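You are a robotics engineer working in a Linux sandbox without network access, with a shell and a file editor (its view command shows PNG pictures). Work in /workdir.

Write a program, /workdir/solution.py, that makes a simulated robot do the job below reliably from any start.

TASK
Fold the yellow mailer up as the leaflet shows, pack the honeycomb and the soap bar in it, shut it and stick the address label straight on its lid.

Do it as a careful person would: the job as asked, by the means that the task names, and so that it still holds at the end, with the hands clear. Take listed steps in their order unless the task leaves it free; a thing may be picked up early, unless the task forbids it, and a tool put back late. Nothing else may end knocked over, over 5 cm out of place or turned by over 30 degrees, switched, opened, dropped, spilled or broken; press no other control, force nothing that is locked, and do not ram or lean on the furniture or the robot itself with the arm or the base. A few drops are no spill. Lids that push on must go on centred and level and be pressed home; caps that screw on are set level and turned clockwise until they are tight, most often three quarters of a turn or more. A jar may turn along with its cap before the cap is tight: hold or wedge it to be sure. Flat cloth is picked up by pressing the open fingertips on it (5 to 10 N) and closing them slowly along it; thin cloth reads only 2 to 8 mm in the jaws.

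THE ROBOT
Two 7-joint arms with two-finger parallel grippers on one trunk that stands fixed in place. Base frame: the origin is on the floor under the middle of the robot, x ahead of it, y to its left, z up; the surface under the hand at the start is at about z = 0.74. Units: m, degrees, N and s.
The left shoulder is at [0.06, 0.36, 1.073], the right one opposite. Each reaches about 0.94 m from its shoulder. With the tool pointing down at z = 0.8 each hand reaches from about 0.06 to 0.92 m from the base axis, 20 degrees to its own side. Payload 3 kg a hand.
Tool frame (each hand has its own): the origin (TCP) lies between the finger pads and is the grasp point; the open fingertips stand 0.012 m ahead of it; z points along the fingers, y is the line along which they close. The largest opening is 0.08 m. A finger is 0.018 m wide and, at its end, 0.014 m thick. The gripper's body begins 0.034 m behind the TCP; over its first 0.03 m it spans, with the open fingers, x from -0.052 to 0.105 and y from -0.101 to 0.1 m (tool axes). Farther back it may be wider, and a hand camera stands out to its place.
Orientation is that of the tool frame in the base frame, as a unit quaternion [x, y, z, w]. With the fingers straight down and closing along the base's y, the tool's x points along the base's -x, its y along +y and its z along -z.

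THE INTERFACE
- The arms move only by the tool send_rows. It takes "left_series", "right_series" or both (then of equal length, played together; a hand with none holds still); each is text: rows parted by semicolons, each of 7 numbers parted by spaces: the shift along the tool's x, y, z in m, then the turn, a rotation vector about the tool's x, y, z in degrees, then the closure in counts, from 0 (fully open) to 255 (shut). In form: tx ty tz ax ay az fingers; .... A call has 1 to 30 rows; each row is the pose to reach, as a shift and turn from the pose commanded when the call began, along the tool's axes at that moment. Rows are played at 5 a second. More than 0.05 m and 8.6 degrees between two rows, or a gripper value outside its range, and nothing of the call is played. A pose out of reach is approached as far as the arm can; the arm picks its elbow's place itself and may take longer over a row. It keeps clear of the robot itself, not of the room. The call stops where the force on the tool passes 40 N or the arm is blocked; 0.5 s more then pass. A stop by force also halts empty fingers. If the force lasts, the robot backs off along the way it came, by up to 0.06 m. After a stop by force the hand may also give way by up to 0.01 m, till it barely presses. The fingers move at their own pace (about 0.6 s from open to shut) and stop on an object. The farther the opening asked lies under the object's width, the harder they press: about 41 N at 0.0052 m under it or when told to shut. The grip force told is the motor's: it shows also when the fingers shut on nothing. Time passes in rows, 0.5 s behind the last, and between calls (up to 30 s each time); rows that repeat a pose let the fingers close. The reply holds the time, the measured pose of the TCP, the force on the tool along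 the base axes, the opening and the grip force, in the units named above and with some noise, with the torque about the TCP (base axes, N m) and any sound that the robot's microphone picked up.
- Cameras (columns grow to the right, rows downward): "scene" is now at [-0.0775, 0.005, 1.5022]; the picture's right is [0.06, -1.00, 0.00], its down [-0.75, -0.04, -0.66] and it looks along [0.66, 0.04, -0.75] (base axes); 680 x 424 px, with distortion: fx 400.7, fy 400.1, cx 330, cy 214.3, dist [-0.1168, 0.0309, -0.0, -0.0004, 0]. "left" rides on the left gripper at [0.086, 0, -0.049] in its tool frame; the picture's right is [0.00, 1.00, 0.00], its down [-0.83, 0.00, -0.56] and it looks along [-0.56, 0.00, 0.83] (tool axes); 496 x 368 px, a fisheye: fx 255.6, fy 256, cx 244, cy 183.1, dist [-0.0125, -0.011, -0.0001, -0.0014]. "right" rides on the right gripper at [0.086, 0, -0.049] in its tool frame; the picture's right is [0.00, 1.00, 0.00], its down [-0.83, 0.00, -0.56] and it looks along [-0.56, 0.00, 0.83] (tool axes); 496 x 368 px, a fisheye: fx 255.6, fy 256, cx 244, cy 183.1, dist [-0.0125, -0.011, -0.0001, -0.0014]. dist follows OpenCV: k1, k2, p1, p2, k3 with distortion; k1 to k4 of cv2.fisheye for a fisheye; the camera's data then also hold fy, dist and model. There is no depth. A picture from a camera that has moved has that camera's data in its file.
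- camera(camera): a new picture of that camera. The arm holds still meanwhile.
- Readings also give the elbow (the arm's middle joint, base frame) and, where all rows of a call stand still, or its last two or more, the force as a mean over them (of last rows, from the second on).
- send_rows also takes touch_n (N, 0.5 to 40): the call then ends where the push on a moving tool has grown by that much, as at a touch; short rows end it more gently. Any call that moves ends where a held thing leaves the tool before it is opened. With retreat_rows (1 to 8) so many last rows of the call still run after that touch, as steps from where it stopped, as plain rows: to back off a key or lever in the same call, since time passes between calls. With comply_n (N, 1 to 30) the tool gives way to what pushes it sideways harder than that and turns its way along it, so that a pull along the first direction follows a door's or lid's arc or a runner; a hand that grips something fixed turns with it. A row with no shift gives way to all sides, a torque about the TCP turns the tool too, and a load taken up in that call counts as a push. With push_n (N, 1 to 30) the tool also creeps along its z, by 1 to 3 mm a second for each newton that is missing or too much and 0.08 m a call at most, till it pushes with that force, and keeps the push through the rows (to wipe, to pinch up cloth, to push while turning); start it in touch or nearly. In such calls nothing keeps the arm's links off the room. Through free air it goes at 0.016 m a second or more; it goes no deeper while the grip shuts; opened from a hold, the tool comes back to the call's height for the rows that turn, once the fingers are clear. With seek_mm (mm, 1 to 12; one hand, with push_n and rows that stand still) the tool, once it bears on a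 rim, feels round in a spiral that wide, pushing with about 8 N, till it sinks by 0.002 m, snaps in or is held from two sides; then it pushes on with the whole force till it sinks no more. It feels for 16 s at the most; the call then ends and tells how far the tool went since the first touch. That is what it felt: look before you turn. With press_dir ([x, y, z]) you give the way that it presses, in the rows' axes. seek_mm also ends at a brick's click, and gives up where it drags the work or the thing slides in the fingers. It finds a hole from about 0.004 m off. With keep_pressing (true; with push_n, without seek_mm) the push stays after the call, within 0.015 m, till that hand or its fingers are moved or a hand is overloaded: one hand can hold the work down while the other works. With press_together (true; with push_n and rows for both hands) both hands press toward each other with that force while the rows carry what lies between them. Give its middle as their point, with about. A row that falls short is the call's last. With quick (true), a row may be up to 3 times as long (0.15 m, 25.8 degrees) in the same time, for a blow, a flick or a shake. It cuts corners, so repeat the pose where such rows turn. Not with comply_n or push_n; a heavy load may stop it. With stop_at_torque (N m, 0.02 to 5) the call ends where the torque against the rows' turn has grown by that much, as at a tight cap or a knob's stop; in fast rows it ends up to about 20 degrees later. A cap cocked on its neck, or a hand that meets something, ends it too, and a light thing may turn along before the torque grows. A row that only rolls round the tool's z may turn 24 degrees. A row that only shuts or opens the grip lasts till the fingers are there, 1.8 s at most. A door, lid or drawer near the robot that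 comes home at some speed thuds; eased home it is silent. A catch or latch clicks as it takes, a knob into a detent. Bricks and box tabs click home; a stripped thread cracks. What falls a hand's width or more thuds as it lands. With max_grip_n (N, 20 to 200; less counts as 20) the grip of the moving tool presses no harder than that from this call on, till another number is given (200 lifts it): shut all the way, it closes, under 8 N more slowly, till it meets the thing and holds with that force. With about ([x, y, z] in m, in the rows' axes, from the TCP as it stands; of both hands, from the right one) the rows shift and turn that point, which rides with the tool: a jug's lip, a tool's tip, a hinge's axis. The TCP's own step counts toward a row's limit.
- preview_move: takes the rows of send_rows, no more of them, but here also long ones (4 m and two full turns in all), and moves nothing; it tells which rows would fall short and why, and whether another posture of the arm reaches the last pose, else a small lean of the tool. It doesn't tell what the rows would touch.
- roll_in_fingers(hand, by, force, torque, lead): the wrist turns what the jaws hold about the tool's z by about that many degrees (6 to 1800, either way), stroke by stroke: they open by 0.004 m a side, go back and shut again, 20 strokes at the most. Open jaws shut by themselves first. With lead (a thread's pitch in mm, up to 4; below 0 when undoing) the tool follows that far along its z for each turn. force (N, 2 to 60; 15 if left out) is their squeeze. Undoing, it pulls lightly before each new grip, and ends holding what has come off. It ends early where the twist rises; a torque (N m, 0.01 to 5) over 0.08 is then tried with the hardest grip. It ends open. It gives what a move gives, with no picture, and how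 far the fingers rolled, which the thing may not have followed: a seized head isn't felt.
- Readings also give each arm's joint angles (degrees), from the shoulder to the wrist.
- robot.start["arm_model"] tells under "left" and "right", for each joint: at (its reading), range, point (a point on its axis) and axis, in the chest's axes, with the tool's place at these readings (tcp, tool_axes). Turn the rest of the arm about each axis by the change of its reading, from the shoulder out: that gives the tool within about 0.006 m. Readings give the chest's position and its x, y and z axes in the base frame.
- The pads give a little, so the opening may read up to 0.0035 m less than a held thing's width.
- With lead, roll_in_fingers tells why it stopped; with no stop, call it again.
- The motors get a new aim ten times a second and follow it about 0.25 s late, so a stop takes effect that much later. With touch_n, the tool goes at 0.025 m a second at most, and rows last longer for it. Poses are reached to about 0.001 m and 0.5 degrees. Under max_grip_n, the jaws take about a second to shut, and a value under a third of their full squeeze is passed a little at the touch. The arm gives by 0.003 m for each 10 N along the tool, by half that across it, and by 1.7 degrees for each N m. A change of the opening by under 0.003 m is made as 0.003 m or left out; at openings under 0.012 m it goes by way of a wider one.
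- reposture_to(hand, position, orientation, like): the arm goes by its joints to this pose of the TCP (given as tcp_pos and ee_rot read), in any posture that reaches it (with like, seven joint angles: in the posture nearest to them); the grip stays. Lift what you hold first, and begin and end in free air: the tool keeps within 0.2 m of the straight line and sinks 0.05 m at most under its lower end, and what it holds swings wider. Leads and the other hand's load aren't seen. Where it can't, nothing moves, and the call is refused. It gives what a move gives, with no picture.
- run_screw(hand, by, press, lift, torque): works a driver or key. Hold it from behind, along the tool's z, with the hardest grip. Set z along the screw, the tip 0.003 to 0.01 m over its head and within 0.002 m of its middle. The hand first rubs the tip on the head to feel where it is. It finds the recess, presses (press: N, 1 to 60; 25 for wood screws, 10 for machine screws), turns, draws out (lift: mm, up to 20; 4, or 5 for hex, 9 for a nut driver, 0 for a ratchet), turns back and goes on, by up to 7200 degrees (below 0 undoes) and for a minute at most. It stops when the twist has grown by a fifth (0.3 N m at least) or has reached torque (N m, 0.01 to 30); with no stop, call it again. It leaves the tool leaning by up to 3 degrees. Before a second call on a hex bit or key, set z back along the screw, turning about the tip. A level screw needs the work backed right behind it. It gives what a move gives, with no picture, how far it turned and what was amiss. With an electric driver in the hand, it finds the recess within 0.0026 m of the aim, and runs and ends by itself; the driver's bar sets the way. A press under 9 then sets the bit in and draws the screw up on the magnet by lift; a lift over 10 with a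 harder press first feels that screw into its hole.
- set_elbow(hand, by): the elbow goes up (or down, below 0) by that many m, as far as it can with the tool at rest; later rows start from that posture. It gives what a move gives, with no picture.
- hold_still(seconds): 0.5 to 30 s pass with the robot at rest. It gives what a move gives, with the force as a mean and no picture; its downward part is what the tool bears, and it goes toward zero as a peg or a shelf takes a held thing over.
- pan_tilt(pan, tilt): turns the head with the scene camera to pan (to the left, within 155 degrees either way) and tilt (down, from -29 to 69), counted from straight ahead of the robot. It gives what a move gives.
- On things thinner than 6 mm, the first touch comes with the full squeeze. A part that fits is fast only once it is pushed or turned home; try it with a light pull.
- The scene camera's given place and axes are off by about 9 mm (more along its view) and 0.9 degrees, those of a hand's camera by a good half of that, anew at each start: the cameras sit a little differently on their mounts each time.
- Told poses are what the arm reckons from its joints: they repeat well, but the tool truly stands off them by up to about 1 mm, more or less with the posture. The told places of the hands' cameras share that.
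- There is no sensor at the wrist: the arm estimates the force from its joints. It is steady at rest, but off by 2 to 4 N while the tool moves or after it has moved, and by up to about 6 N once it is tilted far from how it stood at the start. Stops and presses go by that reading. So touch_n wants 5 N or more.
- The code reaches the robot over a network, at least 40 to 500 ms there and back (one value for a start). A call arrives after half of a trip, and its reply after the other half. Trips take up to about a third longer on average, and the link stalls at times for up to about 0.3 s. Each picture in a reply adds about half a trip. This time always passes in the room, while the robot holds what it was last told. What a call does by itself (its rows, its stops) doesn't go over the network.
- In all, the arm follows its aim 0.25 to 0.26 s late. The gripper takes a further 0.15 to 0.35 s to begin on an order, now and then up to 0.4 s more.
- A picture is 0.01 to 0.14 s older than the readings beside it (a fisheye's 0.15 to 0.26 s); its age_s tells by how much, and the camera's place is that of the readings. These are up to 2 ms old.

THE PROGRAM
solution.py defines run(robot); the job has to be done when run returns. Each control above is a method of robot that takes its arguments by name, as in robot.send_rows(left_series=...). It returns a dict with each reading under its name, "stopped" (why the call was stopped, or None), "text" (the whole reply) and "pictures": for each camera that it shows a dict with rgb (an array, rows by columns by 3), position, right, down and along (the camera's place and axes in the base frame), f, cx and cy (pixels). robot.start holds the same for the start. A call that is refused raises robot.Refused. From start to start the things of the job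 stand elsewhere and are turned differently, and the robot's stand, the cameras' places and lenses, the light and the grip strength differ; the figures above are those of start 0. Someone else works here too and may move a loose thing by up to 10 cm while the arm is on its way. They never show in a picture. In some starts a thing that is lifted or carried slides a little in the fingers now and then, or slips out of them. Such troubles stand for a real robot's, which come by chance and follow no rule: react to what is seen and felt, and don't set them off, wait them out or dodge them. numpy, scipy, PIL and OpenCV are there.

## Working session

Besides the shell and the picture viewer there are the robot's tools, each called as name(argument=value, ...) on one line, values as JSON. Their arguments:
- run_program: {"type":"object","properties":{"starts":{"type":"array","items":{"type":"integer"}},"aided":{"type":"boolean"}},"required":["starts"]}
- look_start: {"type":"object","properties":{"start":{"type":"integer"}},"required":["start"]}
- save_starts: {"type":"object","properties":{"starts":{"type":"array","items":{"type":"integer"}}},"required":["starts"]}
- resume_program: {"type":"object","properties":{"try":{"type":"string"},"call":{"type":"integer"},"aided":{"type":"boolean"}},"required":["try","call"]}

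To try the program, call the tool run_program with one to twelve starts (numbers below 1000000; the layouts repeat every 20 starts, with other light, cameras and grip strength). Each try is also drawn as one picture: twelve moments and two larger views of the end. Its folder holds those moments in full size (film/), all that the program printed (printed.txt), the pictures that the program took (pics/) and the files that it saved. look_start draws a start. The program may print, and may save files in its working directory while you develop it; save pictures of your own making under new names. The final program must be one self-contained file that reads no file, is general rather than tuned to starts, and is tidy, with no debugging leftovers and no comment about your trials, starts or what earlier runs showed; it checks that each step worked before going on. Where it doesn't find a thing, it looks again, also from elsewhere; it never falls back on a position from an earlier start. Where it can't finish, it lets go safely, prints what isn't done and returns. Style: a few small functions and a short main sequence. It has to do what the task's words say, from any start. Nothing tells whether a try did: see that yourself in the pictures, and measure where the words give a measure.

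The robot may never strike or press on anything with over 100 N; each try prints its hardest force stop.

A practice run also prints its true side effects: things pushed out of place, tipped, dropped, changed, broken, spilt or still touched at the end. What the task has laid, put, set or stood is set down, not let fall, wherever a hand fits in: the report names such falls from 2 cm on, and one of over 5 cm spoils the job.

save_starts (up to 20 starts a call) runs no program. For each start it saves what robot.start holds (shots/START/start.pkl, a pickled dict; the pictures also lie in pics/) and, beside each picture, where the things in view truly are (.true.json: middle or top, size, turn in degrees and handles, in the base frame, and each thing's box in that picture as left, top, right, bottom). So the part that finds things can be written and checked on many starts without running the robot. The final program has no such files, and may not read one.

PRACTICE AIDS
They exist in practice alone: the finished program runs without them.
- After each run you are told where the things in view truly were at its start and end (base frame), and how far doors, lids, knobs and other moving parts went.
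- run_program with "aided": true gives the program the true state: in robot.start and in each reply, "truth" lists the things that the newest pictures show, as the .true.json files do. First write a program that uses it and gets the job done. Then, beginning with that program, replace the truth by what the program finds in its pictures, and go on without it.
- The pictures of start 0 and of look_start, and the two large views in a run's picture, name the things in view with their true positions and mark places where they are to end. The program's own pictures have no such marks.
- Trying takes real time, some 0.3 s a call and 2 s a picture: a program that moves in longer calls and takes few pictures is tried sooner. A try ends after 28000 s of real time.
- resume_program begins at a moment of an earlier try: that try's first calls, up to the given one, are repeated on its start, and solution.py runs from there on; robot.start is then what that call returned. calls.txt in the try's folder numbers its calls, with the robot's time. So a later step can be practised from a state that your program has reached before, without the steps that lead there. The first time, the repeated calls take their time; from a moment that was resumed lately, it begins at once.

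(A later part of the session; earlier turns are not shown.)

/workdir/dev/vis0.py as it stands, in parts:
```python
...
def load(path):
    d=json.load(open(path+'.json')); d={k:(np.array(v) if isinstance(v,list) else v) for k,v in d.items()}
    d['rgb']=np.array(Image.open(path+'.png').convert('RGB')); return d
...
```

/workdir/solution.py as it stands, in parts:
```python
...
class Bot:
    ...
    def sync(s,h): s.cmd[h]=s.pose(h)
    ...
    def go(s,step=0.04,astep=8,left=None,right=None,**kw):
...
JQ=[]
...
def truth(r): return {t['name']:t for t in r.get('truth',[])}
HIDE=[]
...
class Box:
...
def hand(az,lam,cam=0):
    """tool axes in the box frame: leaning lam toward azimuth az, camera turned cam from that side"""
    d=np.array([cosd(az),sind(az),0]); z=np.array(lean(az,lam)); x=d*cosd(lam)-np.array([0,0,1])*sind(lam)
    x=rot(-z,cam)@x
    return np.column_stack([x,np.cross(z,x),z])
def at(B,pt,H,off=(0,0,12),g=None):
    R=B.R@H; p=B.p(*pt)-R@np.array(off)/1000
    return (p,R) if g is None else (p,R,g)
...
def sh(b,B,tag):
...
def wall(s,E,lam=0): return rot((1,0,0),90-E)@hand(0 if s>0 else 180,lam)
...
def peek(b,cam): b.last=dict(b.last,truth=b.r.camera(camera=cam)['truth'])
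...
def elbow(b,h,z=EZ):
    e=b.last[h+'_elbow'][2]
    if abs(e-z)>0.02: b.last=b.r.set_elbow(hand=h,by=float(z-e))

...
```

```bash
cd /workdir; cat dev/lib3.py dev/lib4.py
```

```text
def mir(s,az,lam,cam=0): return hand(az if s>0 else 180-az,lam,cam*s)
def earpt(s,a,back,wa,r,h,t=0):
    x=85+r*cosd(a)+t*sind(a); n=r*sind(a)-t*cosd(a)
    v=61.5+h*cosd(wa)-n*sind(wa); w=1.5+h*sind(wa)+n*cosd(wa)
    return np.array([s*x,v if back else -v,w])
def ear_tip(B,s,a,back,wa,r,h,H,dw=0):
    p=earpt(s,a,back,wa,r,h); n=earpt(s,a,back,wa,r,h,1)-p
    c=np.array([[x,y,0] for x in(-9,9) for y in(-14,14)])@H.T
    return at(B,p+n*(1.5-(c@n).min())+[0,0,dw],H,g=255)
H2=hand(45,30)
def swing_back(b,B,s,top=135):
    def EE(x): return 60+x*.4
    b.go(step=0.01,left=[gp(B,s,x,EE(x),dr=3) for x in range(5,106,5)]); sh(b,B,'b105')
    b.go(right=[at(B,(55,210,30),H2,LOW),at(B,(200,210,100),H2,LOW),at(B,(330,100,220),HH,LOW)]); sh(b,B,'free')
    b.go(step=0.01,left=[gp(B,s,x,EE(x),dr=4) for x in range(110,top+1,5)]); sh(b,B,'top')
    b.go(step=0.01,left=[gp(B,s,x,EE(x),dr=1) for x in range(top-5,84,-5)]+[gp(B,s,x,56+x*.42) for x in range(80,-1,-5)]); sh(b,B,'down')
def still(b,t): b.last=b.r.hold_still(seconds=t)
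def front_ear(b,B,s,wa,top=115):
    h='right' if s>0 else 'left'; H=mir(s,-20,28,0)
    def e(a,dw=0,r=42): return ear_tip(B,s,a,False,wa,r,42,H,dw)
    b.go(**{h:[at(B,(s*200,-110,140),H,g=255),at(B,(s*175,-110,40),H),e(-15)]})
    b.go(step=0.01,**{h:[e(a) for a in range(-5,top+1,10)]}); still(b,4); sh(b,B,'fe')
    b.go(step=0.015,**{h:[e(a) for a in range(top-10,40,-10)]+[e(40,90)]}); sh(b,B,'fe off')
def back_ear(b,B,s,wa,top=115):
    h='right' if s>0 else 'left'
    def e(a,dw=0,r=48): return ear_tip(B,s,a,True,wa,r,38,mir(s,-38,np.interp(a,[0,110],[37,28]),-35),dw)
    p,R,g=e(-12); d=B.R@np.array([s*0.04,0,0])
    b.go(**{h:[(p+d+[0,0,0.08],R),(p+d,R)]}); b.go(step=0.01,**{h:[(p,R)]}); sh(b,B,'be in')
    b.go(step=0.01,**{h:[e(a,0,np.interp(a,[0,60],[48,42])) for a in range(-5,56,10)]}); sh(b,B,'be55')
    b.go(step=0.01,**{h:[e(a,0,42) for a in range(65,top+1,10)]}); still(b,4); sh(b,B,'be')
    b.go(step=0.015,**{h:[e(a,0,42) for a in range(top-10,40,-10)]+[(e(45,0,42)[0]+d*.5+[0,0,0.09],R)]}); sh(b,B,'be off')
import copy
def rolled(B,s,roll,piv=.1515):
    """box frame after side s has been raised by roll about the other side's crease"""
    C=copy.copy(B); Q=rot((0,1,0),-s*roll); o=np.array([-s*piv,0,0]); C.R=B.R@Q; C.o=B.o+B.R@(o-Q@o); return C
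def peek(b,cam): b.last=dict(b.last,truth=b.r.camera(camera=cam)['truth'])
def fgrip(B,s,u,E,g=None,lam=25,d=42,up=0): return at(B,(u,-61.5-d*cosd(E),1.5+d*sind(E)+up),wall(s,E,lam),(0,0,0),g)
def mom(b,B,h): return np.round(B.R.T@np.array(b.last[h+'_moment']),2).tolist()
def d2(a): return np.array([cosd(a),sind(a)])
def jaws(B,s,pin,pout,v,cam=1):
    """open hand with its two pads' tip corners at (u,w) pin and pout; camera toward the front"""
    y=np.array([s*(pout[0]-pin[0]),0,pout[1]-pin[1]]); o=np.linalg.norm(y); y/=o
    z=np.array([y[2]*s,0,-y[0]*s]); x=np.array([0,-cam,0.]); m=(np.array(pin)+pout)/2
    return at(B,(s*m[0],v,m[1]),np.column_stack([x,np.cross(z,x),z]),(0,0,12),int(np.clip(255*(1-o/80),0,255)))
def roll_pts(psi,tho=90):
    ell=44
    T=np.array([88.5,1.5])+63*d2(tho)+7*d2((tho+psi)/2); c=T+ell*d2(psi)+1.5*d2(psi-90)
    tilt=np.interp(psi,[150,180,230,270],[28,22,8,0])
    if psi<180+tilt*-1: c=c+14*d2(-tilt)
    o=60 if psi<=150 else (90.5-c[0])/cosd(tilt)+np.interp(psi,[150,170],[16,0])
    return c,c+o*d2(-tilt)
KB=np.array([(-12,54,34,0,39),(25,54,34,0,39),(60,48,36,-15,35),(90,46,40,-42,26),(115,45,42,-62,20),(135,45,43,-72,18)])
def be_pose(B,s,a,wa):
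    r,h,az,lam=[np.interp(a,KB[:,0],KB[:,i]) for i in (1,2,3,4)]
    return ear_tip(B,s,a,True,wa,r,h,mir(s,az,lam))
def back_ear(b,B,s,wa0,wa1,top=120):
    h='right' if s>0 else 'left'
    def e(a): return be_pose(B,s,a,np.interp(a,[0,70],[wa0,wa1]))
    p,R,g=e(-14); d=B.R@np.array([s*0.04,0,0])
    b.go(**{h:[(p+d+[0,0,0.08],R,255)]}); elbow(b,h); b.go(**{h:[(p+d,R)]}); b.go(step=0.01,**{h:[(p,R)]}); sh(b,B,'be in')
    b.go(step=0.01,**{h:[e(a) for a in range(-5,56,10)]}); sh(b,B,'be55')
    b.go(step=0.01,**{h:[e(a) for a in range(65,96,10)]}); sh(b,B,'be95')
    b.go(step=0.01,**{h:[e(a) for a in range(100,top+1,5)]}); still(b,5); sh(b,B,'be')
    p,R,g=e(85)
    b.go(step=0.015,**{h:[e(a) for a in range(top-10,84,-10)]+[(p+d*.6,R),(p+d+[0,0,0.09],R)]}); sh(b,B,'be off')
def heel(B,s,dv=0,w=31,g=None,E=96,lam=10,u=80): return at(B,(s*u,-60.3+dv,w),wall(s,E,lam),(0,0,0),g)
def side(s): return 'right' if s>0 else 'left'
def front_ear(b,B,s,wa,top=130):
    h=side(s); H=mir(s,-38,28)
    def e(a,dw=0,r=44): return ear_tip(B,s,a,False,wa,r,42,H,dw)
    b.go(**{h:[at(B,(s*175,-95,130),H,g=255),e(-15,50),e(-15)]})
    b.go(step=0.01,**{h:[e(a) for a in range(-5,top-5,10)]+[e(top)]}); still(b,5); sh(b,B,'fe')
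    b.go(step=0.015,**{h:[e(a) for a in range(top-10,55,-10)]+[e(55,80)]}); sh(b,B,'fe off')
def lift_flap(b,B,s,hp,piv=.1515,top=75,ro0=14,la0=34):
    h,o=side(s),side(-s)
    def fl(th,roll,lam,out=0):
        C=rolled(B,s,roll,piv); lb=lam+roll; e=np.array([88.5+(130+out)*cosd(th),1.5+(130+out)*sind(th)])
        k=max(90-lb,th); c=e-18*np.array([cosd(k),sind(k)])
        return at(C,(s*c[0],-10,c[1]),mir(s,0,lb),(-9,0,12),255)
    p,R,_=fl(0,ro0,la0,20)
    b.go(**{h:[(p+[0,0,0.07],R,255)]}); elbow(b,h)
    b.go(step=0.01,astep=2,**{o:[hp(rolled(B,s,ro0,piv))]}); sh(b,B,'rolled')
    b.go(step=0.01,**{h:[(p,R),fl(0,ro0,la0)]}); sh(b,B,'under')
    for a,z in ((0,15),(15,30),(30,top)):
        T=np.linspace(a,z,int((z-a)/2.5)+1)[1:]; ro=np.interp(T,[0,5,35],[ro0,ro0,0]); la=np.interp(T,[0,60,100],[la0,30,15])
        b.go(**{o:[hp(rolled(B,s,r,piv)) for r in ro],h:[fl(t,r,l,-t/20) for t,r,l in zip(T,ro,la)]}); sh(b,B,'th%d'%z)
    still(b,3)
    b.go(step=0.02,**{h:[fl(t,0,30) for t in range(top-10,20,-10)]+[(fl(25,0,30,25)[0]+[0,0,0.0],fl(25,0,30)[1])]}); sh(b,B,'flap off')
def roll_in(b,B,s):
    h=side(s)
    def rp(psi,tho=90): return jaws(B,s,*roll_pts(psi,tho),0)
    p,R,g=rp(35,35)
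    b.go(**{h:[(p+B.R@[s*0.03,0,0],R,64),(p,R)]}); sh(b,B,'turned')
    b.go(step=0.015,**{h:[rp(p,t) for p,t in ((48,44),(60,52),(80,62),(100,72),(115,79),(130,85),(140,87),(150,88))]}); sh(b,B,'150')
    for psi in (180,210,240,255,270):
        b.go(step=0.005,**{h:[rp(x) for x in range(psi-(25 if psi<250 else 10),psi+1,5)]+[rp(psi)]}); sh(b,B,'%d o%.0f f%.0f'%(psi,b.last[h+'_opening']*1000,b.last[h+'_finger_force']))

def elbow(b,h,z=EZ):
    e=b.last[h+'_elbow'][2]
    if abs(e-z)>0.02: b.last=b.r.set_elbow(hand=h,by=float(z-e))

def pinch(B,s,w,o,v=0,u=85.5): return at(B,(s*u,v,w),hand(-90,0),(0,0,12),int(255*(1-o/80)))

OUT=[-70,85,90,135,-60,60,-40]
def set_heel(b,B,s):
    h=side(s)
    b.go(step=0.01,**{h:[heel(B,s,30,50,10)]}); b.go(step=0.003,**{h:[heel(B,s,30,36)]}); sh(b,B,'land')
    b.go(step=0.003,**{h:[heel(B,s,15,33),heel(B,s,0,31)]+[heel(B,s,g=255)]*6}); sh(b,B,'heel')
KB=np.array([(-12,54,34,0,39),(25,54,34,0,39),(60,48,36,-15,35),(90,46,40,-42,26),(115,40,44,-62,20),(135,35,46,-72,20),(155,32,47,-72,20)])
def heard(b): return ''.join(l for l in b.last['text'].split('\n') if 'heard' in l).count('click')
def click_home(b,B,s):
    h=side(s); n=0
    def pn(w,o): return pinch(B,s,w,o)
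    for o in (11,20):
        for w in np.arange(20,9,-1.5):
            b.go(**{h:[pn(w,o)]*2}); n+=heard(b); sh(b,B,'w%.0f o%.0f'%(w,b.last[h+'_opening']*1000))
            if n>=2 or lag(b,h)[2]>0.008 or b.last['stopped']: break
        if n>=2: break
        b.go(**{h:[pn(23,o)]*2}); b.go(**{h:[pn(23,0)]*5}); n+=heard(b); sh(b,B,'tight'); b.go(**{h:[pn(23,20)]*3})
    b.go(**{h:[pn(22,30)]*3+[pn(90,30)]}); sh(b,B,'clicks %d'%n)
    return n>=2
HINGE=np.array([0,62.5,64.])
def lid_axes(phi): return np.array([0,-cosd(phi),sind(phi)]),np.array([0,-sind(phi),-cosd(phi)])
def tip_on(B,p,m,H,g=255):
    """shut fingertip touching the card at mid-plane point p from the side of normal m"""
    c=np.array([[x,y,0] for x in(-9,9) for y in(-14,14)])@H.T; k=c@m
    wgt=np.exp(-(k-k.min())/4); q=wgt@c/wgt.sum()
    return at(B,p-q+m*(1.5-k.min()+q@m),H,g=g)
def wing_tip(B,s,phi,a,r=38,d=80,lam=45):
    e,n=lid_axes(phi); U=np.array([s,0,0.])
    return tip_on(B,HINGE+d*e+U*(77+r*cosd(a))+n*r*sind(a),U*sind(a)-n*cosd(a),mir(s,np.interp(a,[0,80],[25,0]),lam))
WP=[(122,0),(110,0),(100,5),(88,20),(82,35),(80,50),(82,70),(82,85),(80,93),(70,95),(55,95),(45,93),(35,92)]
def pack(b,B,c,yaw,width,tall,u,w):
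    h='left'; yaw=(yaw-120+90)%180-90+120
    R=rot((0,0,1),yaw)@hand(0,0); G=Box(c[0],c[1],yaw)
    def g(z,o=None): return at(G,(0,0,z),hand(0,0),g=None if o is None else int(255*(1-o/80)))
    b.go(left=[g(120,80)]); elbow(b,h); b.go(left=[g(40)]); b.go(step=0.01,left=[g(tall-10)])
    b.go(left=[g(tall-10,0)]*8,max_grip_n=20); o=b.last['left_opening']*1000; print('grip',o,b.last['left_finger_force'])
    def q(z,o=None): return at(B,(u,5,z),hand(-90,0),g=None if o is None else int(255*(1-o/80)))
    b.go(left=[g(130),at(B,(-190,-20,130),hand(-110,0)),at(B,(u,-20,130),hand(-90,0)),q(100)]); b.go(step=0.01,left=[q(w)]); sh(b,B,'in')
    b.go(left=[q(w,o+7)]*4); b.go(step=0.02,left=[q(100),at(B,(u,-20,130),hand(-90,0)),at(B,(-190,-20,130),hand(-110,0))],max_grip_n=200); sh(b,B,'out')
KW=np.array([(-25,44,18,45),(20,44,18,45),(60,42,-5,40),(90,40,-30,38),(120,38,-50,43),(165,36,-66,50)])
def wing_tip(B,s,phi,a,d=74):
    r,az,lam=[np.interp(a,KW[:,0],KW[:,i]) for i in (1,2,3)]
    e,n=lid_axes(phi); U=np.array([s,0,0.])
    return tip_on(B,HINGE+d*e+U*(77+r*cosd(a))+n*r*sind(a),U*sind(a)-n*cosd(a),mir(s,az,lam))
def tuck_grip(B,s,phi,a=0,g=None,press=0,back=0,u=35,lam=15):
    e,n=lid_axes(phi); t,_=lid_axes(phi-a)
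    return at(B,HINGE+(120-press)*e+(40+back)*t+[s*u,0,0],wall(s,phi-a,lam),(0,0,0),g)
def vee(B,phi,a,r=32,d=32,gap=0,s=1,u=0):
    """jaws astride the tuck's crease"""
    e,n=lid_axes(phi); t,m=lid_axes(phi-a); c=HINGE+120*e
    p=c-d*e-1.5*n; q=c+r*t-1.5*m; y=unit(p-q); o=np.linalg.norm(p-q)+gap
    H=frame(np.cross([1,0,0],-y),-y*s)
    return at(B,(p+q)/2+[u,0,0],H,g=int(np.clip(255*(1-o/80),0,255)))

def off(B,x,d): return (x[0]+B.R@np.array(d)/1000,)+tuple(x[1:])
def hold_tuck(b,B,s,phi=98,u=35,lam=15):
    h=side(s)
    def t(g=None,press=0,back=0): return tuck_grip(B,s,phi,0,g,press,back,u,lam)
    b.go(**{h:[off(B,t(0,0,60),(s*130,-30,0)),t(0,0,60)]}); elbow(b,h); b.go(step=0.02,**{h:[t()]})
    b.go(**{h:[t(g) for g in (60,120,160,200,230,255,255,255)]}); b.go(**{h:[t(255,2)]*2}); sh(b,B,'strut'); print(b.last[h+'_opening'])
def fold_wing(b,B,s,phi=98,top=162):
    h=side(s); w=lambda a:wing_tip(B,s,phi,a)
    b.go(**{h:[off(B,w(-22),(s*60,0,30))]}); elbow(b,h); b.go(step=0.02,**{h:[w(-22)]}); peek(b,'scene')
    for a,z in ((-10,40),(50,100),(110,top)):
        b.go(step=0.01,**{h:[w(x) for x in range(a,z,10)]+[w(z)]}); sh(b,B,'w%d'%z)
    still(b,6); b.go(step=0.015,**{h:[w(x) for x in range(top-10,69,-10)]+[off(B,w(70),(s*70,0,20))]}); sh(b,B,'w off')
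def drop_tuck(b,B,s,phi=98,a=0,u=35,lam=15):
    h=side(s); t=lambda g,back:tuck_grip(B,s,phi,a,g,0,back,u,lam)
    b.go(**{h:[t(100,0)]*4+[t(100,50),off(B,t(100,50),(s*170,-30,0))]})
def rear(B,phi,d,psi,o,s=1):
    """open hand whose rear fingertip lies on the lid"""
    e,n=lid_axes(phi); y=np.array([0,cosd(psi),sind(psi)]); H=frame(np.cross([1,0,0],-y),-y*s)
    return at(B,HINGE+d*e-1.5*n-y*o/2,H,g=int(255*(1-o/80)))

def fold_tuck(b,B):
    def t(phi,a,g=None,press=2,back=0): return tuck_grip(B,1,phi,a,g,press,back,10,10)
    b.keep=False
    b.go(step=0.01,right=[t(np.interp(a,[0,60,120],[98,110,130]),a,None,1) for a in range(10,121,10)]); sh(b,B,'t120')
    still(b,6)
    b.go(step=0.01,right=[t(np.interp(a,[70,120],[100,130]),a,None,1) for a in range(110,64,-10)]); sh(b,B,'back')
    b.go(right=[t(100,70,150,0)]*4+[t(100,70,150,0,45)]); b.keep=True
def shut_lid(b,B):
    b.go(right=[off(B,b.cmd['right'],(0,0,90)),off(B,rear(B,112,108,-15,80),(0,-10,70))]); elbow(b,'right')
    b.go(step=0.02,right=[rear(B,112,108,-15,80)]); peek(b,'scene'); sh(b,B,'over')
    bad=lambda:np.linalg.norm(lag(b,'right'))>0.003 or b.last['stopped']
    for P in ((105,95,85,75),(70,65),(58,50)):
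        b.go(step=0.008,right=[rear(B,p,np.interp(p,[50,95],[90,108]),-12,80) for p in P]); sh(b,B,'p%d'%P[-1])
        if bad(): return
    for phi,a,r in ((50,66,38),(46,85,36),(42,100,34),(36,114,32),(28,114,32),(21,112,32)):
        b.go(step=0.004,right=[vee(B,phi,a,r,30)]*4); sh(b,B,'v%d %d'%(phi,a))
        if np.linalg.norm(lag(b,'right'))>0.003: return
    for phi,psi,o in ((20,15,44),(17,5,60),(10,0,70),(4,0,70),(0,0,70),(-1.5,0,70)):
        b.go(step=0.004,right=[rear(B,phi,92,psi,o)]*3); sh(b,B,'r%d'%phi)
        if np.linalg.norm(lag(b,'right'))>0.006: break
    still(b,5); b.go(step=0.005,right=[rear(B,20,92,0,70)]); b.go(right=[at(B,(200,0,220),hand(0,0))]); still(b,3); peek(b,'scene'); sh(b,B,'free')

def press_wall(b,B,w=60.5):
    f=lambda w:at(B,(-93,0,w),hand(180,15),g=255)
    b.go(left=[off(B,f(90),(-60,0,40)),f(72)]); b.go(step=0.003,left=[f(w)]*2); sh(b,B,'pw')
def press_wall(b,B):
    f=lambda w:at(B,(-92,0,w),hand(180,40),g=255)
    b.go(left=[off(B,f(90),(-60,0,40)),f(72)]); elbow(b,'left'); creep(b,'left',f(52),0.002,0.0035); sh(b,B,'pw'); print(where(b,B,'left'))
```

```bash
cd /workdir; for e in e22 e29 e31 e32 e37 e38; do echo "### $e"; cat dev/$e.py; done; tail -5 runs/060_start0/calls.txt
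```

```text
### e22
def run(robot):
    b=Bot(robot); home(b)
    B=look(b)
    if not lift_front(b,B): return
    b.go(step=0.02,left=[gp(B,58,0,60)])
    creep(b,'left',gp(B,30,0,60),0.002)
    s=(where(b,B,'left',(0,0,0))[2]-0.7)/sind(60); print('s',s)
    b.go(left=[gp(B,s,0,60)],right=[at(B,(55,210,60),H2,LOW),at(B,(55,210,10),H2,LOW)])
    b.go(step=0.004,right=[at(B,(55,210,-3),H2,LOW)])
    EE=lambda x:60+x*.4
    b.go(step=0.02,left=[gp(B,s,x,EE(x),dr=3) for x in range(5,106,5)])
    b.go(right=[at(B,(55,210,30),H2,LOW),at(B,(200,210,150),H2,LOW),at(B,(330,100,260),HH,LOW)])
    b.go(step=0.02,left=[gp(B,s,x,EE(x),dr=4) for x in range(110,136,5)]); still(b,10); sh(b,B,'top')
    b.go(step=0.02,left=[gp(B,s,x,EE(x),dr=2) for x in range(130,-1,-5)]); sh(b,B,'down')
    b.go(left=[gp(B,s,0,112)]); still(b,10); sh(b,B,'F112')
    b.go(left=[gp(B,s,0,63)]); b.go(left=[gp(B,s,0,63,150)]*4); sh(b,B,'open')
### e29
def run(robot):
    b=Bot(robot); b.grip['left']=255; b.grip['right']=255
    B=Box(0.47,0.15,-90)
    b.go(right=[at(B,(180,-30,200),hand(0,10))])
    repost(b,'right',*at(B,(180,-30,200),hand(0,10)),OUT); elbow(b,'right')
    b.go(left=[fgrip(B,-1,-55,90,d=44)],right=[heel(B,1,30,100,10)])
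    set_heel(b,B,1)
    b.go(left=[fgrip(B,-1,-55,90,150,d=44)]*4+[fgrip(B,-1,-55,90,d=44,up=80),at(B,(-170,-60,180),hand(180,0))]); sh(b,B,'free')
    repost(b,'left',*at(B,(-220,0,180),hand(180,10)),OUT); sh(b,B,'repost')
    back_ear(b,B,-1,88,88,150)
    front_ear(b,B,-1,91,145)
    lift_flap(b,B,-1,lambda C:heel(C,1,g=255),top=85)
    if ang(b,'left outer wall')<20: return
    roll_in(b,B,-1)
### e31
def run(robot):
    b=Bot(robot); b.grip['right']=255
    B=Box(0.471,0.148,-90)
    def hp(C,g=255,up=0): return fgrip(C,-1,-55,90,g,lam=18,d=46,up=up)
    b.go(left=[pinch(B,-1,100,30),hp(B,150,70)]); elbow(b,'left')
    b.go(left=[hp(B,150)]); b.go(left=[hp(B)]*5); sh(b,B,'hold')
    b.go(right=[heel(B,1,0,34,10)]*4+[heel(B,1,0,110,10),at(B,(200,-30,170),hand(0,10))]); sh(b,B,'free')
    back_ear(b,B,1,88,88,150)
    front_ear(b,B,1,91,138)
    lift_flap(b,B,1,hp,piv=.09,top=80)
    if ang(b,'right outer wall')<20: return
    roll_in(b,B,1)
    click_home(b,B,1)
    b.go(left=[hp(B,150)]*4+[hp(B,150,100)]); look(b); sh(b,B,'end')
### e32
def run(robot):
    b=Bot(robot); B=Box(0.472,0.148,-90)
    b.go(right=[pinch(B,1,150,30),at(B,(250,-60,200),hand(0,10))],left=[at(B,(-120,-60,170),hand(180,10))])
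    pack(b,B,(0.651,0.3),115,55,21,-25,22)
    peek(b,'scene')
    pack(b,B,(0.652,0.439),99,45,18,29,25.5)
    B=look(b); T=truth(b.last)
    for n in ('honeycomb','soap bar'): print(n,T.get(n))
    print(B.o,B.yaw)
### e37
HIDE+='F B lfe rfe lbe rbe Lo Lt Li Ro Ri'.split()
def run(robot):
    b=Bot(robot); B=look(b)
    hp=lambda C,g,up=0:fgrip(C,-1,-10,90,g,lam=0,d=48,up=up)
    b.go(left=[at(B,(-150,-100,150),hand(180,0)),hp(B,140,70),hp(B,140)]+[hp(B,255)]*4)
    B=Box(0.53,0.08,-90); b.go(step=0.01,left=[hp(B,255)]); b.go(left=[hp(B,140)]*3+[hp(B,140,70),at(B,(-200,-80,200),hand(180,10))])
    B=look(b)
    b.go(right=[at(B,(150,-60,150),hand(-90,0)),pinch(B,1,100,24),pinch(B,1,25,24)]); b.go(step=0.002,right=[pinch(B,1,15,24)]); sh(b,B,'press'); b.go(right=[pinch(B,1,100,24),at(B,(200,-90,170),hand(-90,0)),at(B,(260,-60,200),hand(0,10))]); B=look(b); sh(b,B,'press')
    hold_tuck(b,B,-1); fold_wing(b,B,1); drop_tuck(b,B,-1)
    hold_tuck(b,B,1,u=10,lam=10); fold_wing(b,B,-1)
    b.go(left=[at(B,(-280,-40,220),hand(180,10))])
    fold_tuck(b,B); B=look(b); shut_lid(b,B)
### e38
HIDE+='F B lfe rfe lbe rbe Lo Lt Li Ro Ri Rt'.split()
def run(robot):
    b=Bot(robot); b.grip['right']=255; b.grip['left']=255; B=Box(0.521,0.08,-89)
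    b.cmd['right']=tuck_grip(B,1,98,0,None,2,0,10,10)
    press_wall(b,B)
    fold_tuck(b,B); shut_lid(b,B)
    b.go(left=[at(B,(-200,0,150),hand(180,20))]); still(b,3); peek(b,'scene'); sh(b,B,'end')
291 591.0 s camera
292 592.6 s send_rows
293 594.1 s set_elbow
294 597.7 s hold_still
295 597.9 s camera
```

```bash
cd /workdir; ls runs/060_start0 runs/060_start0/pics runs/060_start0/film; cat shots/0/pics/*scene*.true.json | python3 -c "
import json,sys
d=json.load(sys.stdin)
for t in d['things']:
    if not t['name'].startswith('yellow mailer '): print(t)
"; cat dev/vis0.py; cat dev/geo.py
```

```text
runs/060_start0:
calls.txt
film
film.png
pics
printed.txt
solution.py

runs/060_start0/film:
00_391s.png
01_412s.png
02_435s.png
03_458s.png
04_482s.png
05_508s.png
06_537s.png
07_550s.png
08_583s.png
09_591s.png
10_598s.png
11_598s.png

runs/060_start0/pics:
327_scene.json
327_scene.png
348_scene.json
348_scene.png
352_scene.json
352_scene.png
{'name': 'yellow mailer', 'centre': [0.515, 0.03, 0.741], 'size': [0.176, 0.123, 0.003], 'yaw': -97.0, 'tilt': 0, 'foot_top_z': [0.74, 0.743], 'box': [296, 206, 380, 258]}
{'name': 'honeycomb', 'centre': [0.651, 0.3, 0.75], 'size': [0.088, 0.055, 0.021], 'yaw': 115.0, 'tilt': 0, 'foot_top_z': [0.74, 0.761], 'box': [219, 170, 257, 197]}
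{'name': 'soap bar', 'centre': [0.652, 0.439, 0.749], 'size': [0.07, 0.045, 0.018], 'yaw': 99.0, 'tilt': 0, 'foot_top_z': [0.74, 0.758], 'box': [172, 172, 201, 191]}
{'name': 'address label', 'centre': [0.5, -0.268, 0.815], 'size': [0.1, 0.1, 0.0], 'yaw': -104.0, 'tilt': 0, 'foot_top_z': [0.814, 0.816], 'box': [450, 200, 499, 244]}
import numpy as np, cv2, json
from PIL import Image
def load(path):
    d=json.load(open(path+'.json')); d={k:(np.array(v) if isinstance(v,list) else v) for k,v in d.items()}
    d['rgb']=np.array(Image.open(path+'.png').convert('RGB')); return d
def project(pic,P):
    C=(np.asarray(P)-pic['position'])@np.column_stack([pic['right'],pic['down'],pic['along']])
    k=pic['dist']
    if pic['model']=='fisheye':
        r=np.hypot(C[...,0],C[...,1])+1e-12; th=np.arctan2(r,C[...,2]); t2=th*th
        s=th*(1+t2*(k[0]+t2*(k[1]+t2*(k[2]+t2*k[3]))))/r; x,y=C[...,0]*s,C[...,1]*s
    else:
        x,y=C[...,0]/C[...,2],C[...,1]/C[...,2]; r2=x*x+y*y; g=1+r2*(k[0]+r2*(k[1]+r2*k[4]))
        x,y=x*g+2*k[2]*x*y+k[3]*(r2+2*x*x), y*g+k[2]*(r2+2*y*y)+2*k[3]*x*y
    return np.stack([pic['f']*x+pic['cx'],pic['fy']*y+pic['cy']],-1)
def rectify(pic,o,ex,ey,xr,yr,res):
    xs=np.arange(xr[0],xr[1],res); ys=np.arange(yr[1],yr[0],-res)
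    P=np.asarray(o)+xs[None,:,None]*np.asarray(ex)+ys[:,None,None]*np.asarray(ey)
    uv=project(pic,P).astype(np.float32)
    return cv2.remap(pic['rgb'],uv[...,0],uv[...,1],cv2.INTER_CUBIC)
"""offline clearance model; lengths mm, box frame"""
import pickle, numpy as np, cv2
from scipy.spatial import cKDTree
from scipy.optimize import least_squares
exec(open('/workdir/dev/lib0.py').read()); exec(open('/workdir/dev/lib1.py').read())
AM=pickle.load(open('/workdir/shots/0/start.pkl','rb'))['arm_model']
CH=np.array([0,0,1.073])
def joints(h):
    m=AM[h]; return [{k:m[k][i] for k in ('at','range','point','axis')} for i in range(7)]
def fk(h,q):
    R=np.eye(3); t=np.zeros(3); T=[]
    for j,a in zip(joints(h),q):
        ax=R@np.array(j['axis']); pt=R@np.array(j['point'])+t
        Q=rot(ax,a-j['at']); R=Q@R; t=Q@(t-pt)+pt; T.append((pt+CH,ax))
    m=AM[h]; return R@np.array(m['tcp'])+t+CH, R@np.array(m['tool_axes']).T, T
SW={'left':42,'right':48}
def swivel(h,T):
    S=T[1][0].copy(); S=T[0][0]+T[0][1]*((T[1][0]-T[0][0])@T[0][1])
    t=np.linalg.lstsq(np.c_[T[4][1],-T[5][1]],T[5][0]-T[4][0],rcond=None)[0]; W=T[4][0]+T[4][1]*t[0]
    d=unit(W-S); n=T[3][1]; out=unit(np.cross([0,0,1],d))*(1 if h=='left' else -1); up=unit(np.array([0,0,1])-d*d[2])
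    e=unit(np.cross(n,d)); e=e*np.sign(e@(T[3][0]-S-n*(n@(T[3][0]-S))))
    return np.degrees(np.arctan2(e@out,e@up))
def ik(h,p,R,q0=None):
    J=joints(h); lo=np.array([j['range'][0] for j in J]); hi=np.array([j['range'][1] for j in J])
    def f(q):
        a,A,T=fk(h,q); return np.r_[(a-p)*1000,Rot.from_matrix(A@R.T).as_rotvec(degrees=True)*3,(swivel(h,T)-SW[h])*0.05]
    best=None
    for s0 in ([q0] if q0 is not None else [np.array([-30,55,60,125,-50,60,a]) for a in (-60,30,-150)]):
        s=least_squares(f,np.clip(s0,lo+4,hi-4),bounds=(lo+3,hi-3),max_nfev=60)
        if best is None or s.cost<best.cost: best=s
        if s.cost<0.01: break
    return best.x,np.linalg.norm(best.fun[:6])
def hull(lo,hi,z0,z1,d=5):
    """surface points of a frustum with rectangles lo=(x0,x1,y0,y1) at z0 and hi at z1"""
    P=[]; n=max(2,int(abs(z1-z0)/d)+1)
    for i,t in enumerate(np.linspace(0,1,n)):
        x0,x1,y0,y1=np.array(lo)*(1-t)+np.array(hi)*t
        X,Y=np.meshgrid(np.linspace(x0,x1,max(2,int(abs(x1-x0)/d)+1)),np.linspace(y0,y1,max(2,int(abs(y1-y0)/d)+1)))
        m=np.ones(X.shape,bool)
        if 0<i<n-1: m[1:-1,1:-1]=False
        P.append(np.c_[X[m],Y[m],np.full(m.sum(),z0+(z1-z0)*t)])
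    return np.vstack(P)
def cyl(a,b,r,d=8):
    a,b=np.array(a,float),np.array(b,float); F=frame(b-a,np.array([.31,.57,.76])); P=[]
    for t in np.linspace(0,1,max(2,int(np.linalg.norm(b-a)/d))):
        for rr in ([r] if 0<t<1 else np.arange(r,1,-d)):
            th=np.linspace(0,6.283,max(4,int(6.283*rr/d))); P.append(a+(b-a)*t+rr*(np.outer(np.cos(th),F[:,0])+np.outer(np.sin(th),F[:,1])))
    return np.vstack(P)
RIG={'body':hull((-18,18,-100,100),(-28,28,-100,100),-34,-100),'conn':hull((-52,-28,-14,14),(-52,-28,-14,14),-42,-80),
     'cam':np.vstack([hull((75,105,-12,12),(75,105,-12,12),-45,-80),cyl((25,0,-90),(90,0,-75),7,5)]),
     'l7':np.vstack([cyl((0,0,-100),(0,0,-160),44),cyl((0,40,-125),(0,90,-125),20)])}
def handpts(o):
    f=[hull((-9,9,s*o/2,s*(o/2+14)),(-10,10,s*o/2,s*(o/2+26)),12,-20,2) for s in (1,-1)]+[hull((-10,10,s*o/2,s*(o/2+26)),(-10,10,s*o/2,s*(o/2+26)),-20,-34,4) for s in (1,-1)]
    return dict(RIG,fin=np.vstack(f))
def armpts(B,h,pose,o):
    p,R=pose[:2]; q,err=ik(h,p,R); _,_,T=fk(h,q)
    out={k:(p*1000+v@R.T) for k,v in handpts(o).items()}
    def meet(a,b):
        s=np.linalg.lstsq(np.c_[a[1],-b[1]],b[0]-a[0],rcond=None)[0]; return (a[0]+a[1]*s[0])*1000
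    W=meet(T[4],T[5]); a6=T[5][1]; a5=T[4][1]; z=R[:,2]; top=p*1000-207*z
    a6=a6*SG[h]; a5=a5*np.sign(a5@(W-T[3][0]*1000))
    out['l6']=np.vstack([cyl(W-45*a6,W+40*a6,48),cyl(top+50*z,top-75*z,44)])
    out['l5']=np.vstack([cyl(W+40*a6,W+125*a6,48),cyl(W+90*a6,W+80*a6-150*a5,32),cyl(W+30*a6-160*a5,W-330*a5,58)])
    return {k:(v-B.o*1000)@B.R for k,v in out.items()},q,err
SG={h:-np.sign(fk(h,[0,0,0,120,0,60,0])[2][5][1][1]) for h in ('left','right')}; SG['right']*=-1
def poly(P,d=2.5):
    P=np.array(P,float); lo,hi=P.min(0),P.max(0); X,Y=np.meshgrid(np.arange(lo[0],hi[0]+.1,d),np.arange(lo[1],hi[1]+.1,d)); G=np.c_[X.ravel(),Y.ravel()]
    G=G[[cv2.pointPolygonTest(P.astype(np.float32),(float(a),float(b)),False)>=0 for a,b in G]]
    E=np.vstack([np.linspace(a,b,int(np.linalg.norm(b-a)/1.5)+2) for a,b in zip(P,np.roll(P,1,0))]); G=np.vstack([G,E])
    return np.c_[G,np.full(len(G),1.5)]
def rect(u0,u1,v0,v1): return poly([(u0,v0),(u1,v0),(u1,v1),(u0,v1)])
PAN={'base':(None,None,None,rect(-88.5,88.5,-61.5,61.5)),'F':('base',(0,-61.5),(-1,0),rect(-85,85,-123.5,-61.5)),'B':('base',(0,61.5),(1,0),rect(-85,85,61.5,124)),
     'lid':('B',(0,124),(1,0),rect(-77,77,124,244)),'tuck':('lid',(0,244),(1,0),poly([(-72,244),(72,244),(72,287),(60,299),(-60,299),(-72,287)]))}
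for s,n,N in ((1,'r','R'),(-1,'l','L')):
    m=lambda P:poly([(s*a,b) for a,b in P])
    PAN[n+'fe']=('F',(s*85,0),(0,-s),m([(85,-65),(142,-65),(142,-105),(117,-119),(85,-120)]))
    PAN[n+'be']=('B',(s*85,0),(0,-s),m([(85,65),(142,65),(142,106),(117,120),(85,121)]))
    PAN[n+'w']=('lid',(s*77,0),(0,-s),m([(77,126),(100,137),(118,157),(131,178),(131,218),(77,236)]))
    PAN[N+'o']=('base',(s*88.5,0),(0,-s),m([(88.5,-62.5),(151.5,-62.5),(151.5,62.5),(88.5,62.5)]))
    PAN[N+'t']=(N+'o',(s*151.5,0),(0,-s),m([(151.5,-59),(158.5,-59),(158.5,59),(151.5,59)]))
    PAN[N+'i']=(N+'t',(s*158.5,0),(0,-s),m([(158.5,-58.5),(219,-56),(219,56),(158.5,58.5)]))
def place(n,P,A):
    P=np.asarray(P,float)
    while PAN[n][0]:
        par,o,ax,_=PAN[n]; o=np.array([*o,1.5]); P=(P-o)@rot((*ax,0),A.get(n,0)).T+o; n=par
    return P
def card(A): return {n:place(n,PAN[n][3],A) for n in PAN}
def gap(a,b): return cKDTree(b).query(a,distance_upper_bound=60)[0].min()
SHOWQ=False
def report(tag,B,A,left=None,right=None,lim=8,alim=45):
    C=card(A) if A is not None else {}; S={}; s=tag+':'
    for h,x in (('left',left),('right',right)):
        if x is None: continue
        S[h],q,err=armpts(B,h,x[0],x[1])
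        if SHOWQ: s+=' %s%s'%(h[0],str(np.round(q).astype(int).tolist()).replace(' ',''))
        if err>2: s+=' %s UNREACH %.0f q%s'%(h[0],err,np.round(q).astype(int).tolist())
        for k,v in S[h].items():
            if v[:,2].min()<lim: s+=' %s.%s/table %.0f'%(h[0],k,v[:,2].min())
            for n,c in C.items():
                g=gap(c,v)-1.5
                if g<lim: s+=' %s.%s/%s %.0f'%(h[0],k,n,g)
    if len(S)==2:
        L=sorted((gap(a,b),k,m) for k,a in S['left'].items() for m,b in S['right'].items())
        s+=' | '+' '.join('%s-%s %.0f'%(k,m,g) for g,k,m in L[:2] if g<alim)
    print(s); return C,S
def draw(C,S,path):
    im=np.full((520,1560,3),255,np.uint8)
    for i,(ex,ey,oy) in enumerate((((1,0,0),(0,1,0),260),((1,0,0),(0,0,1),480),((0,1,0),(0,0,1),480))):
        ez=np.cross(ex,ey); P=[];K=[]
        for n,c in C.items(): P.append(c); K.append(np.tile((0,170+hash(n)%70,230),(len(c),1)))
        for h in S:
            for k,v in S[h].items(): P.append(v); K.append(np.tile((200,60,0) if h=='left' else (0,0,190),(len(v),1))*(1 if k in('fin','body','l6') else .55))
        P=np.vstack(P);K=np.vstack(K);o=np.argsort(P@ez); P,K=P[o],K[o]
        x=(P@ex*.8+260).astype(int); y=(oy-P@ey*.8).astype(int); m=(x>=0)&(x<519)&(y>=0)&(y<519)
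        for dx,dy in((0,0),(1,0),(0,1)): im[y[m]+dy,x[m]+520*i+dx]=K[m]
    cv2.imwrite(path,im)
```

View /workdir/start0/pics/000_scene.png

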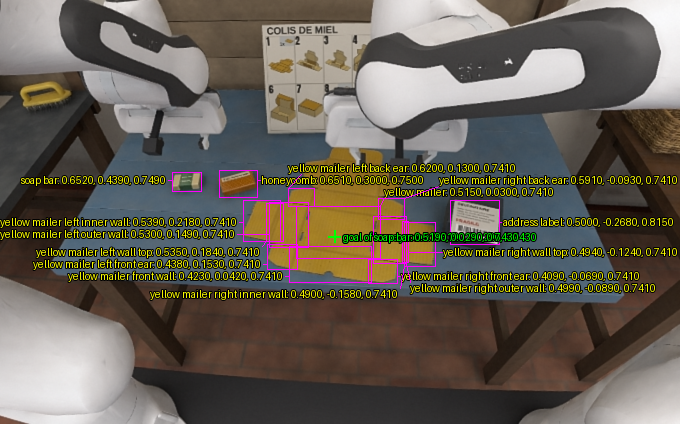

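```bash
cd /workdir; cat > dev/e39.py <<'E'
HIDE+='F B lfe rfe lbe rbe Lo Lt Li Ro Ri Rt lw rw tuck'.split()
def lab(b):
    T=truth(b.last); print('   ',{k:v for k,v in T.get('address label',{}).items() if k not in('box','name')})
def run(robot):
    b=Bot(robot); b.last=b.r.hold_still(seconds=.5); b.sync('left'); b.sync('right')
    print([t['name'] for t in b.last['truth']])
    L=Box(0.488,-0.282,-93,0.815)
    g=lambda v,w,E=38,o=30:at(L,(0,v,w),wall(1,E),(0,0,12),int(255*(1-o/80)))
    b.go(right=[at(L,(-60,-40,170),hand(0,0),g=160)]); peek(b,'right'); lab(b)
    # left hand camera looks at the label from the left
    b.go(left=[at(L,(-330,-20,150),hand(180,20)),at(L,(-200,-20,60),hand(180,35,0))]); peek(b,'left')
    b.go(right=[g(-90,60)]); elbow(b,'right'); b.go(right=[g(-70,2),g(-32,1)]); JQ.append('right'); sh(b,L,'pre'); peek(b,'left'); peek(b,'right')
    b.go(right=[g(-32,1,o=0)]*6); sh(b,L,'grip'); print(b.last['right_opening'],b.last['right_finger_force']); peek(b,'left'); lab(b)
    b.go(step=0.005,right=[g(-34,15,o=0),g(-40,35,o=0)]); sh(b,L,'up'); peek(b,'left'); lab(b)
    b.go(step=0.008,right=[g(-50,70,o=0),g(-60,100,o=0)]); sh(b,L,'up'); peek(b,'left'); lab(b); peek(b,'right'); peek(b,'scene')
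E
cat dev/lib[0-4].py dev/e39.py > solution.py
```

```text
(no output)
```

resume_program(try="060_start0", call=295, aided=true)

```text
start 0: the program ran to its end; ended at 632 s after 26 calls; force stops 0; side effects: hp label feed tipped; hp label is still touched; picture: runs/061_start0/film.png
truly, at the start (base frame, m): yellow mailer middle [0.515, 0.03, 0.741], turned -97.0 degrees; honeycomb middle [0.651, 0.3, 0.75], turned 115.0 degrees; yellow mailer inside top [0.519, 0.029, 0.743], turned -97.0 degrees; soap bar middle [0.652, 0.439, 0.749], turned 99.0 degrees; address label middle [0.5, -0.268, 0.815], turned -104.0 degrees; yellow mailer left inner wall middle [0.539, 0.218, 0.741], turned to 0.0 degrees (shut 90.0, open 0.0); yellow mailer left wall top middle [0.535, 0.184, 0.741], turned to 0.0 degrees (shut 90.0, open 0.0); yellow mailer left outer wall middle [0.53, 0.149, 0.741], turned to 0.0 degrees (shut 90.0, open 0.0); yellow mailer right front ear middle [0.409, -0.069, 0.741], turned to -0.0 degrees (shut 90.0, open 0.0); yellow mailer left front ear middle [0.438, 0.153, 0.741], turned to -0.0 degrees (shut 90.0, open 0.0); yellow mailer right outer wall middle [0.499, -0.089, 0.741], turned to 0.0 degrees (shut 90.0, open 0.0); yellow mailer front wall middle [0.423, 0.042, 0.741], turned to 0.0 degrees (shut 90.0, open 0.0); yellow mailer left back ear middle [0.62, 0.13, 0.741], turned to 0.0 degrees (shut 90.0, open 0.0); yellow mailer right wall top middle [0.494, -0.124, 0.741], turned to 0.0 degrees (shut 90.0, open 0.0); yellow mailer right inner wall middle [0.49, -0.158, 0.741], turned to 0.0 degrees (shut 90.0, open 0.0); yellow mailer right back ear middle [0.591, -0.093, 0.741], turned to 0.0 degrees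 (shut 90.0, open 0.0)
truly, at the end (base frame, m): address label middle [0.45, -0.282, 0.891], turned -94.0 degrees; label feeder middle [0.447, -0.283, 0.841], turned -94.0 degrees; yellow mailer right wall top middle [0.52, -0.006, 0.805], turned to 88.7 degrees (shut 90.0, open 0.0); yellow mailer right front ear middle [0.485, -0.007, 0.772], turned to 89.5 degrees (shut 90.0, open 0.0); yellow mailer right outer wall middle [0.52, -0.01, 0.773], turned to 89.6 degrees (shut 90.0, open 0.0); yellow mailer right lid wing middle [0.52, 0.003, 0.779], turned to 92.9 degrees (shut 90.0, open 0.0); yellow mailer right inner wall middle [0.52, -0.002, 0.774], turned to 90.6 degrees (shut 90.0, open 0.0); yellow mailer lid middle [0.519, 0.079, 0.802], turned to 91.1 degrees (shut 90.0, open 0.0); yellow mailer front wall middle [0.456, 0.078, 0.773], turned to 89.3 degrees (shut 90.0, open 0.0); yellow mailer back wall middle [0.579, 0.08, 0.773], turned to 91.0 degrees (shut 90.0, open 0.0); yellow mailer left wall top middle [0.517, 0.164, 0.804], turned to 91.5 degrees (shut 90.0, open 0.0); yellow mailer left inner wall middle [0.517, 0.16, 0.773], turned to 87.9 degrees (shut 90.0, open 0.0); yellow mailer left outer wall middle [0.517, 0.168, 0.773], turned to 89.6 degrees (shut 90.0, open 0.0)
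truly, parts that move: yellow mailer left inner wall turns from 90 (shut) to 0 (open) degrees: 0 at the start, 0 to 87.9 on the way, 87.9 at the end; yellow mailer left wall top turns from 90 (shut) to 0 (open) degrees: 0 at the start, 0 to 91.6 on the way, 91.5 at the end; yellow mailer left outer wall turns from 90 (shut) to 0 (open) degrees: 0 at the start, 0 to 90.4 on the way, 89.6 at the end; yellow mailer right front ear turns from 90 (shut) to 0 (open) degrees: -0 at the start, -0 to 89.5 on the way, 89.5 at the end; yellow mailer left front ear turns from 90 (shut) to 0 (open) degrees: -0 at the start, -0 to -0 on the way, -0 at the end; yellow mailer right outer wall turns from 90 (shut) to 0 (open) degrees: 0 at the start, 0 to 89.6 on the way, 89.6 at the end; yellow mailer front wall turns from 90 (shut) to 0 (open) degrees: 0 at the start, 0 to 89.5 on the way, 89.3 at the end; yellow mailer left back ear turns from 90 (shut) to 0 (open) degrees: 0 at the start, 0 to 0 on the way, 0 at the end
['yellow mailer', 'honeycomb', 'yellow mailer inside', 'soap bar', 'address label', 'yellow mailer left wall top', 'yellow mailer left outer wall', 'yellow mailer left inner wall', 'yellow mailer left lid wing', 'yellow mailer right wall top', 'yellow mailer right outer wall', 'yellow mailer right lid wing', 'yellow mailer lid', 'yellow mailer right inner wall', 'yellow mailer back wall', 'yellow mailer tuck flap']
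    {'centre': [0.488, -0.282, 0.815], 'size': [0.1, 0.1, 0.0], 'yaw': -93.0, 'tilt': 0, 'foot_top_z': [0.814, 0.816]}
pre     l e[0,0,-1] F[-2,-3,2] r e[-1,0,0] F[1,-1,1] lid=91
      q [-93, -21, 117, 158, -163, 33, 108]
      ! right hand out of reach, approached as far as the arm can: row 1
grip    l e[0,0,0] F[-1,-1,1] r e[-1,2,8] F[4,-1,32] lid=91
      q [-90, -19, 114, 159, -162, 34, 106]
      ! right hand out of reach, approached as far as the arm can: row 1
0.0011 41.5
    {'centre': [0.489, -0.282, 0.824], 'size': [0.1, 0.1, 0.0], 'yaw': -93.0, 'tilt': 0, 'foot_top_z': [0.814, 0.833]}
up      l e[0,0,-1] F[-1,-1,2] r e[1,-1,1] F[4,-4,-4] lid=91
      q [-100, 83, 69, 172, -162, 72, -1]
      ! right hand out of reach, approached as far as the arm can: row 1
    {'centre': [0.475, -0.282, 0.842], 'size': [0.1, 0.1, 0.0], 'yaw': -93.0, 'tilt': 15, 'foot_top_z': [0.823, 0.862]}
up      l e[0,0,-1] F[0,-3,1] r e[0,0,0] F[1,-1,-22] lid=91
      q [-130, 25, 137, 170, -140, 32, 48]
      ! right hand out of reach, approached as far as the arm can: row 1
    {'centre': [0.45, -0.282, 0.891], 'size': [0.1, 0.1, 0.0], 'yaw': -94.0, 'tilt': 45, 'foot_top_z': [0.854, 0.927]}
```

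```bash
cd /workdir; ls runs/061_start0/pics; cat > dev/mont.py <<'E'
import sys,glob,cv2,numpy as np
d=sys.argv[1]; pat=sys.argv[2] if len(sys.argv)>2 else '*'; cols=int(sys.argv[3]) if len(sys.argv)>3 else 3
F=sorted(glob.glob('runs/%s*/pics/%s.png'%(d,pat)))
if len(sys.argv)>4: F=[F[int(i)] for i in sys.argv[4].split(',')]
I=[cv2.resize(cv2.imread(f),(496,368)) for f in F]
for i,f in zip(I,F): cv2.putText(i,f.split('/')[-1],(5,15),0,.5,(0,0,255),1)
while len(I)%cols: I.append(np.zeros_like(I[0]))
cv2.imwrite('/tmp/m.png',np.vstack([np.hstack(I[i:i+cols]) for i in range(0,len(I),cols)]))
E
python3 dev/mont.py 061
```

```text
354_scene.json
354_scene.png
357_right.json
357_right.png
360_left.json
360_left.png
368_left.json
368_left.png
369_right.json
369_right.png
372_left.json
372_left.png
375_left.json
375_left.png
379_left.json
379_left.png
380_right.json
380_right.png
381_scene.json
381_scene.png
```

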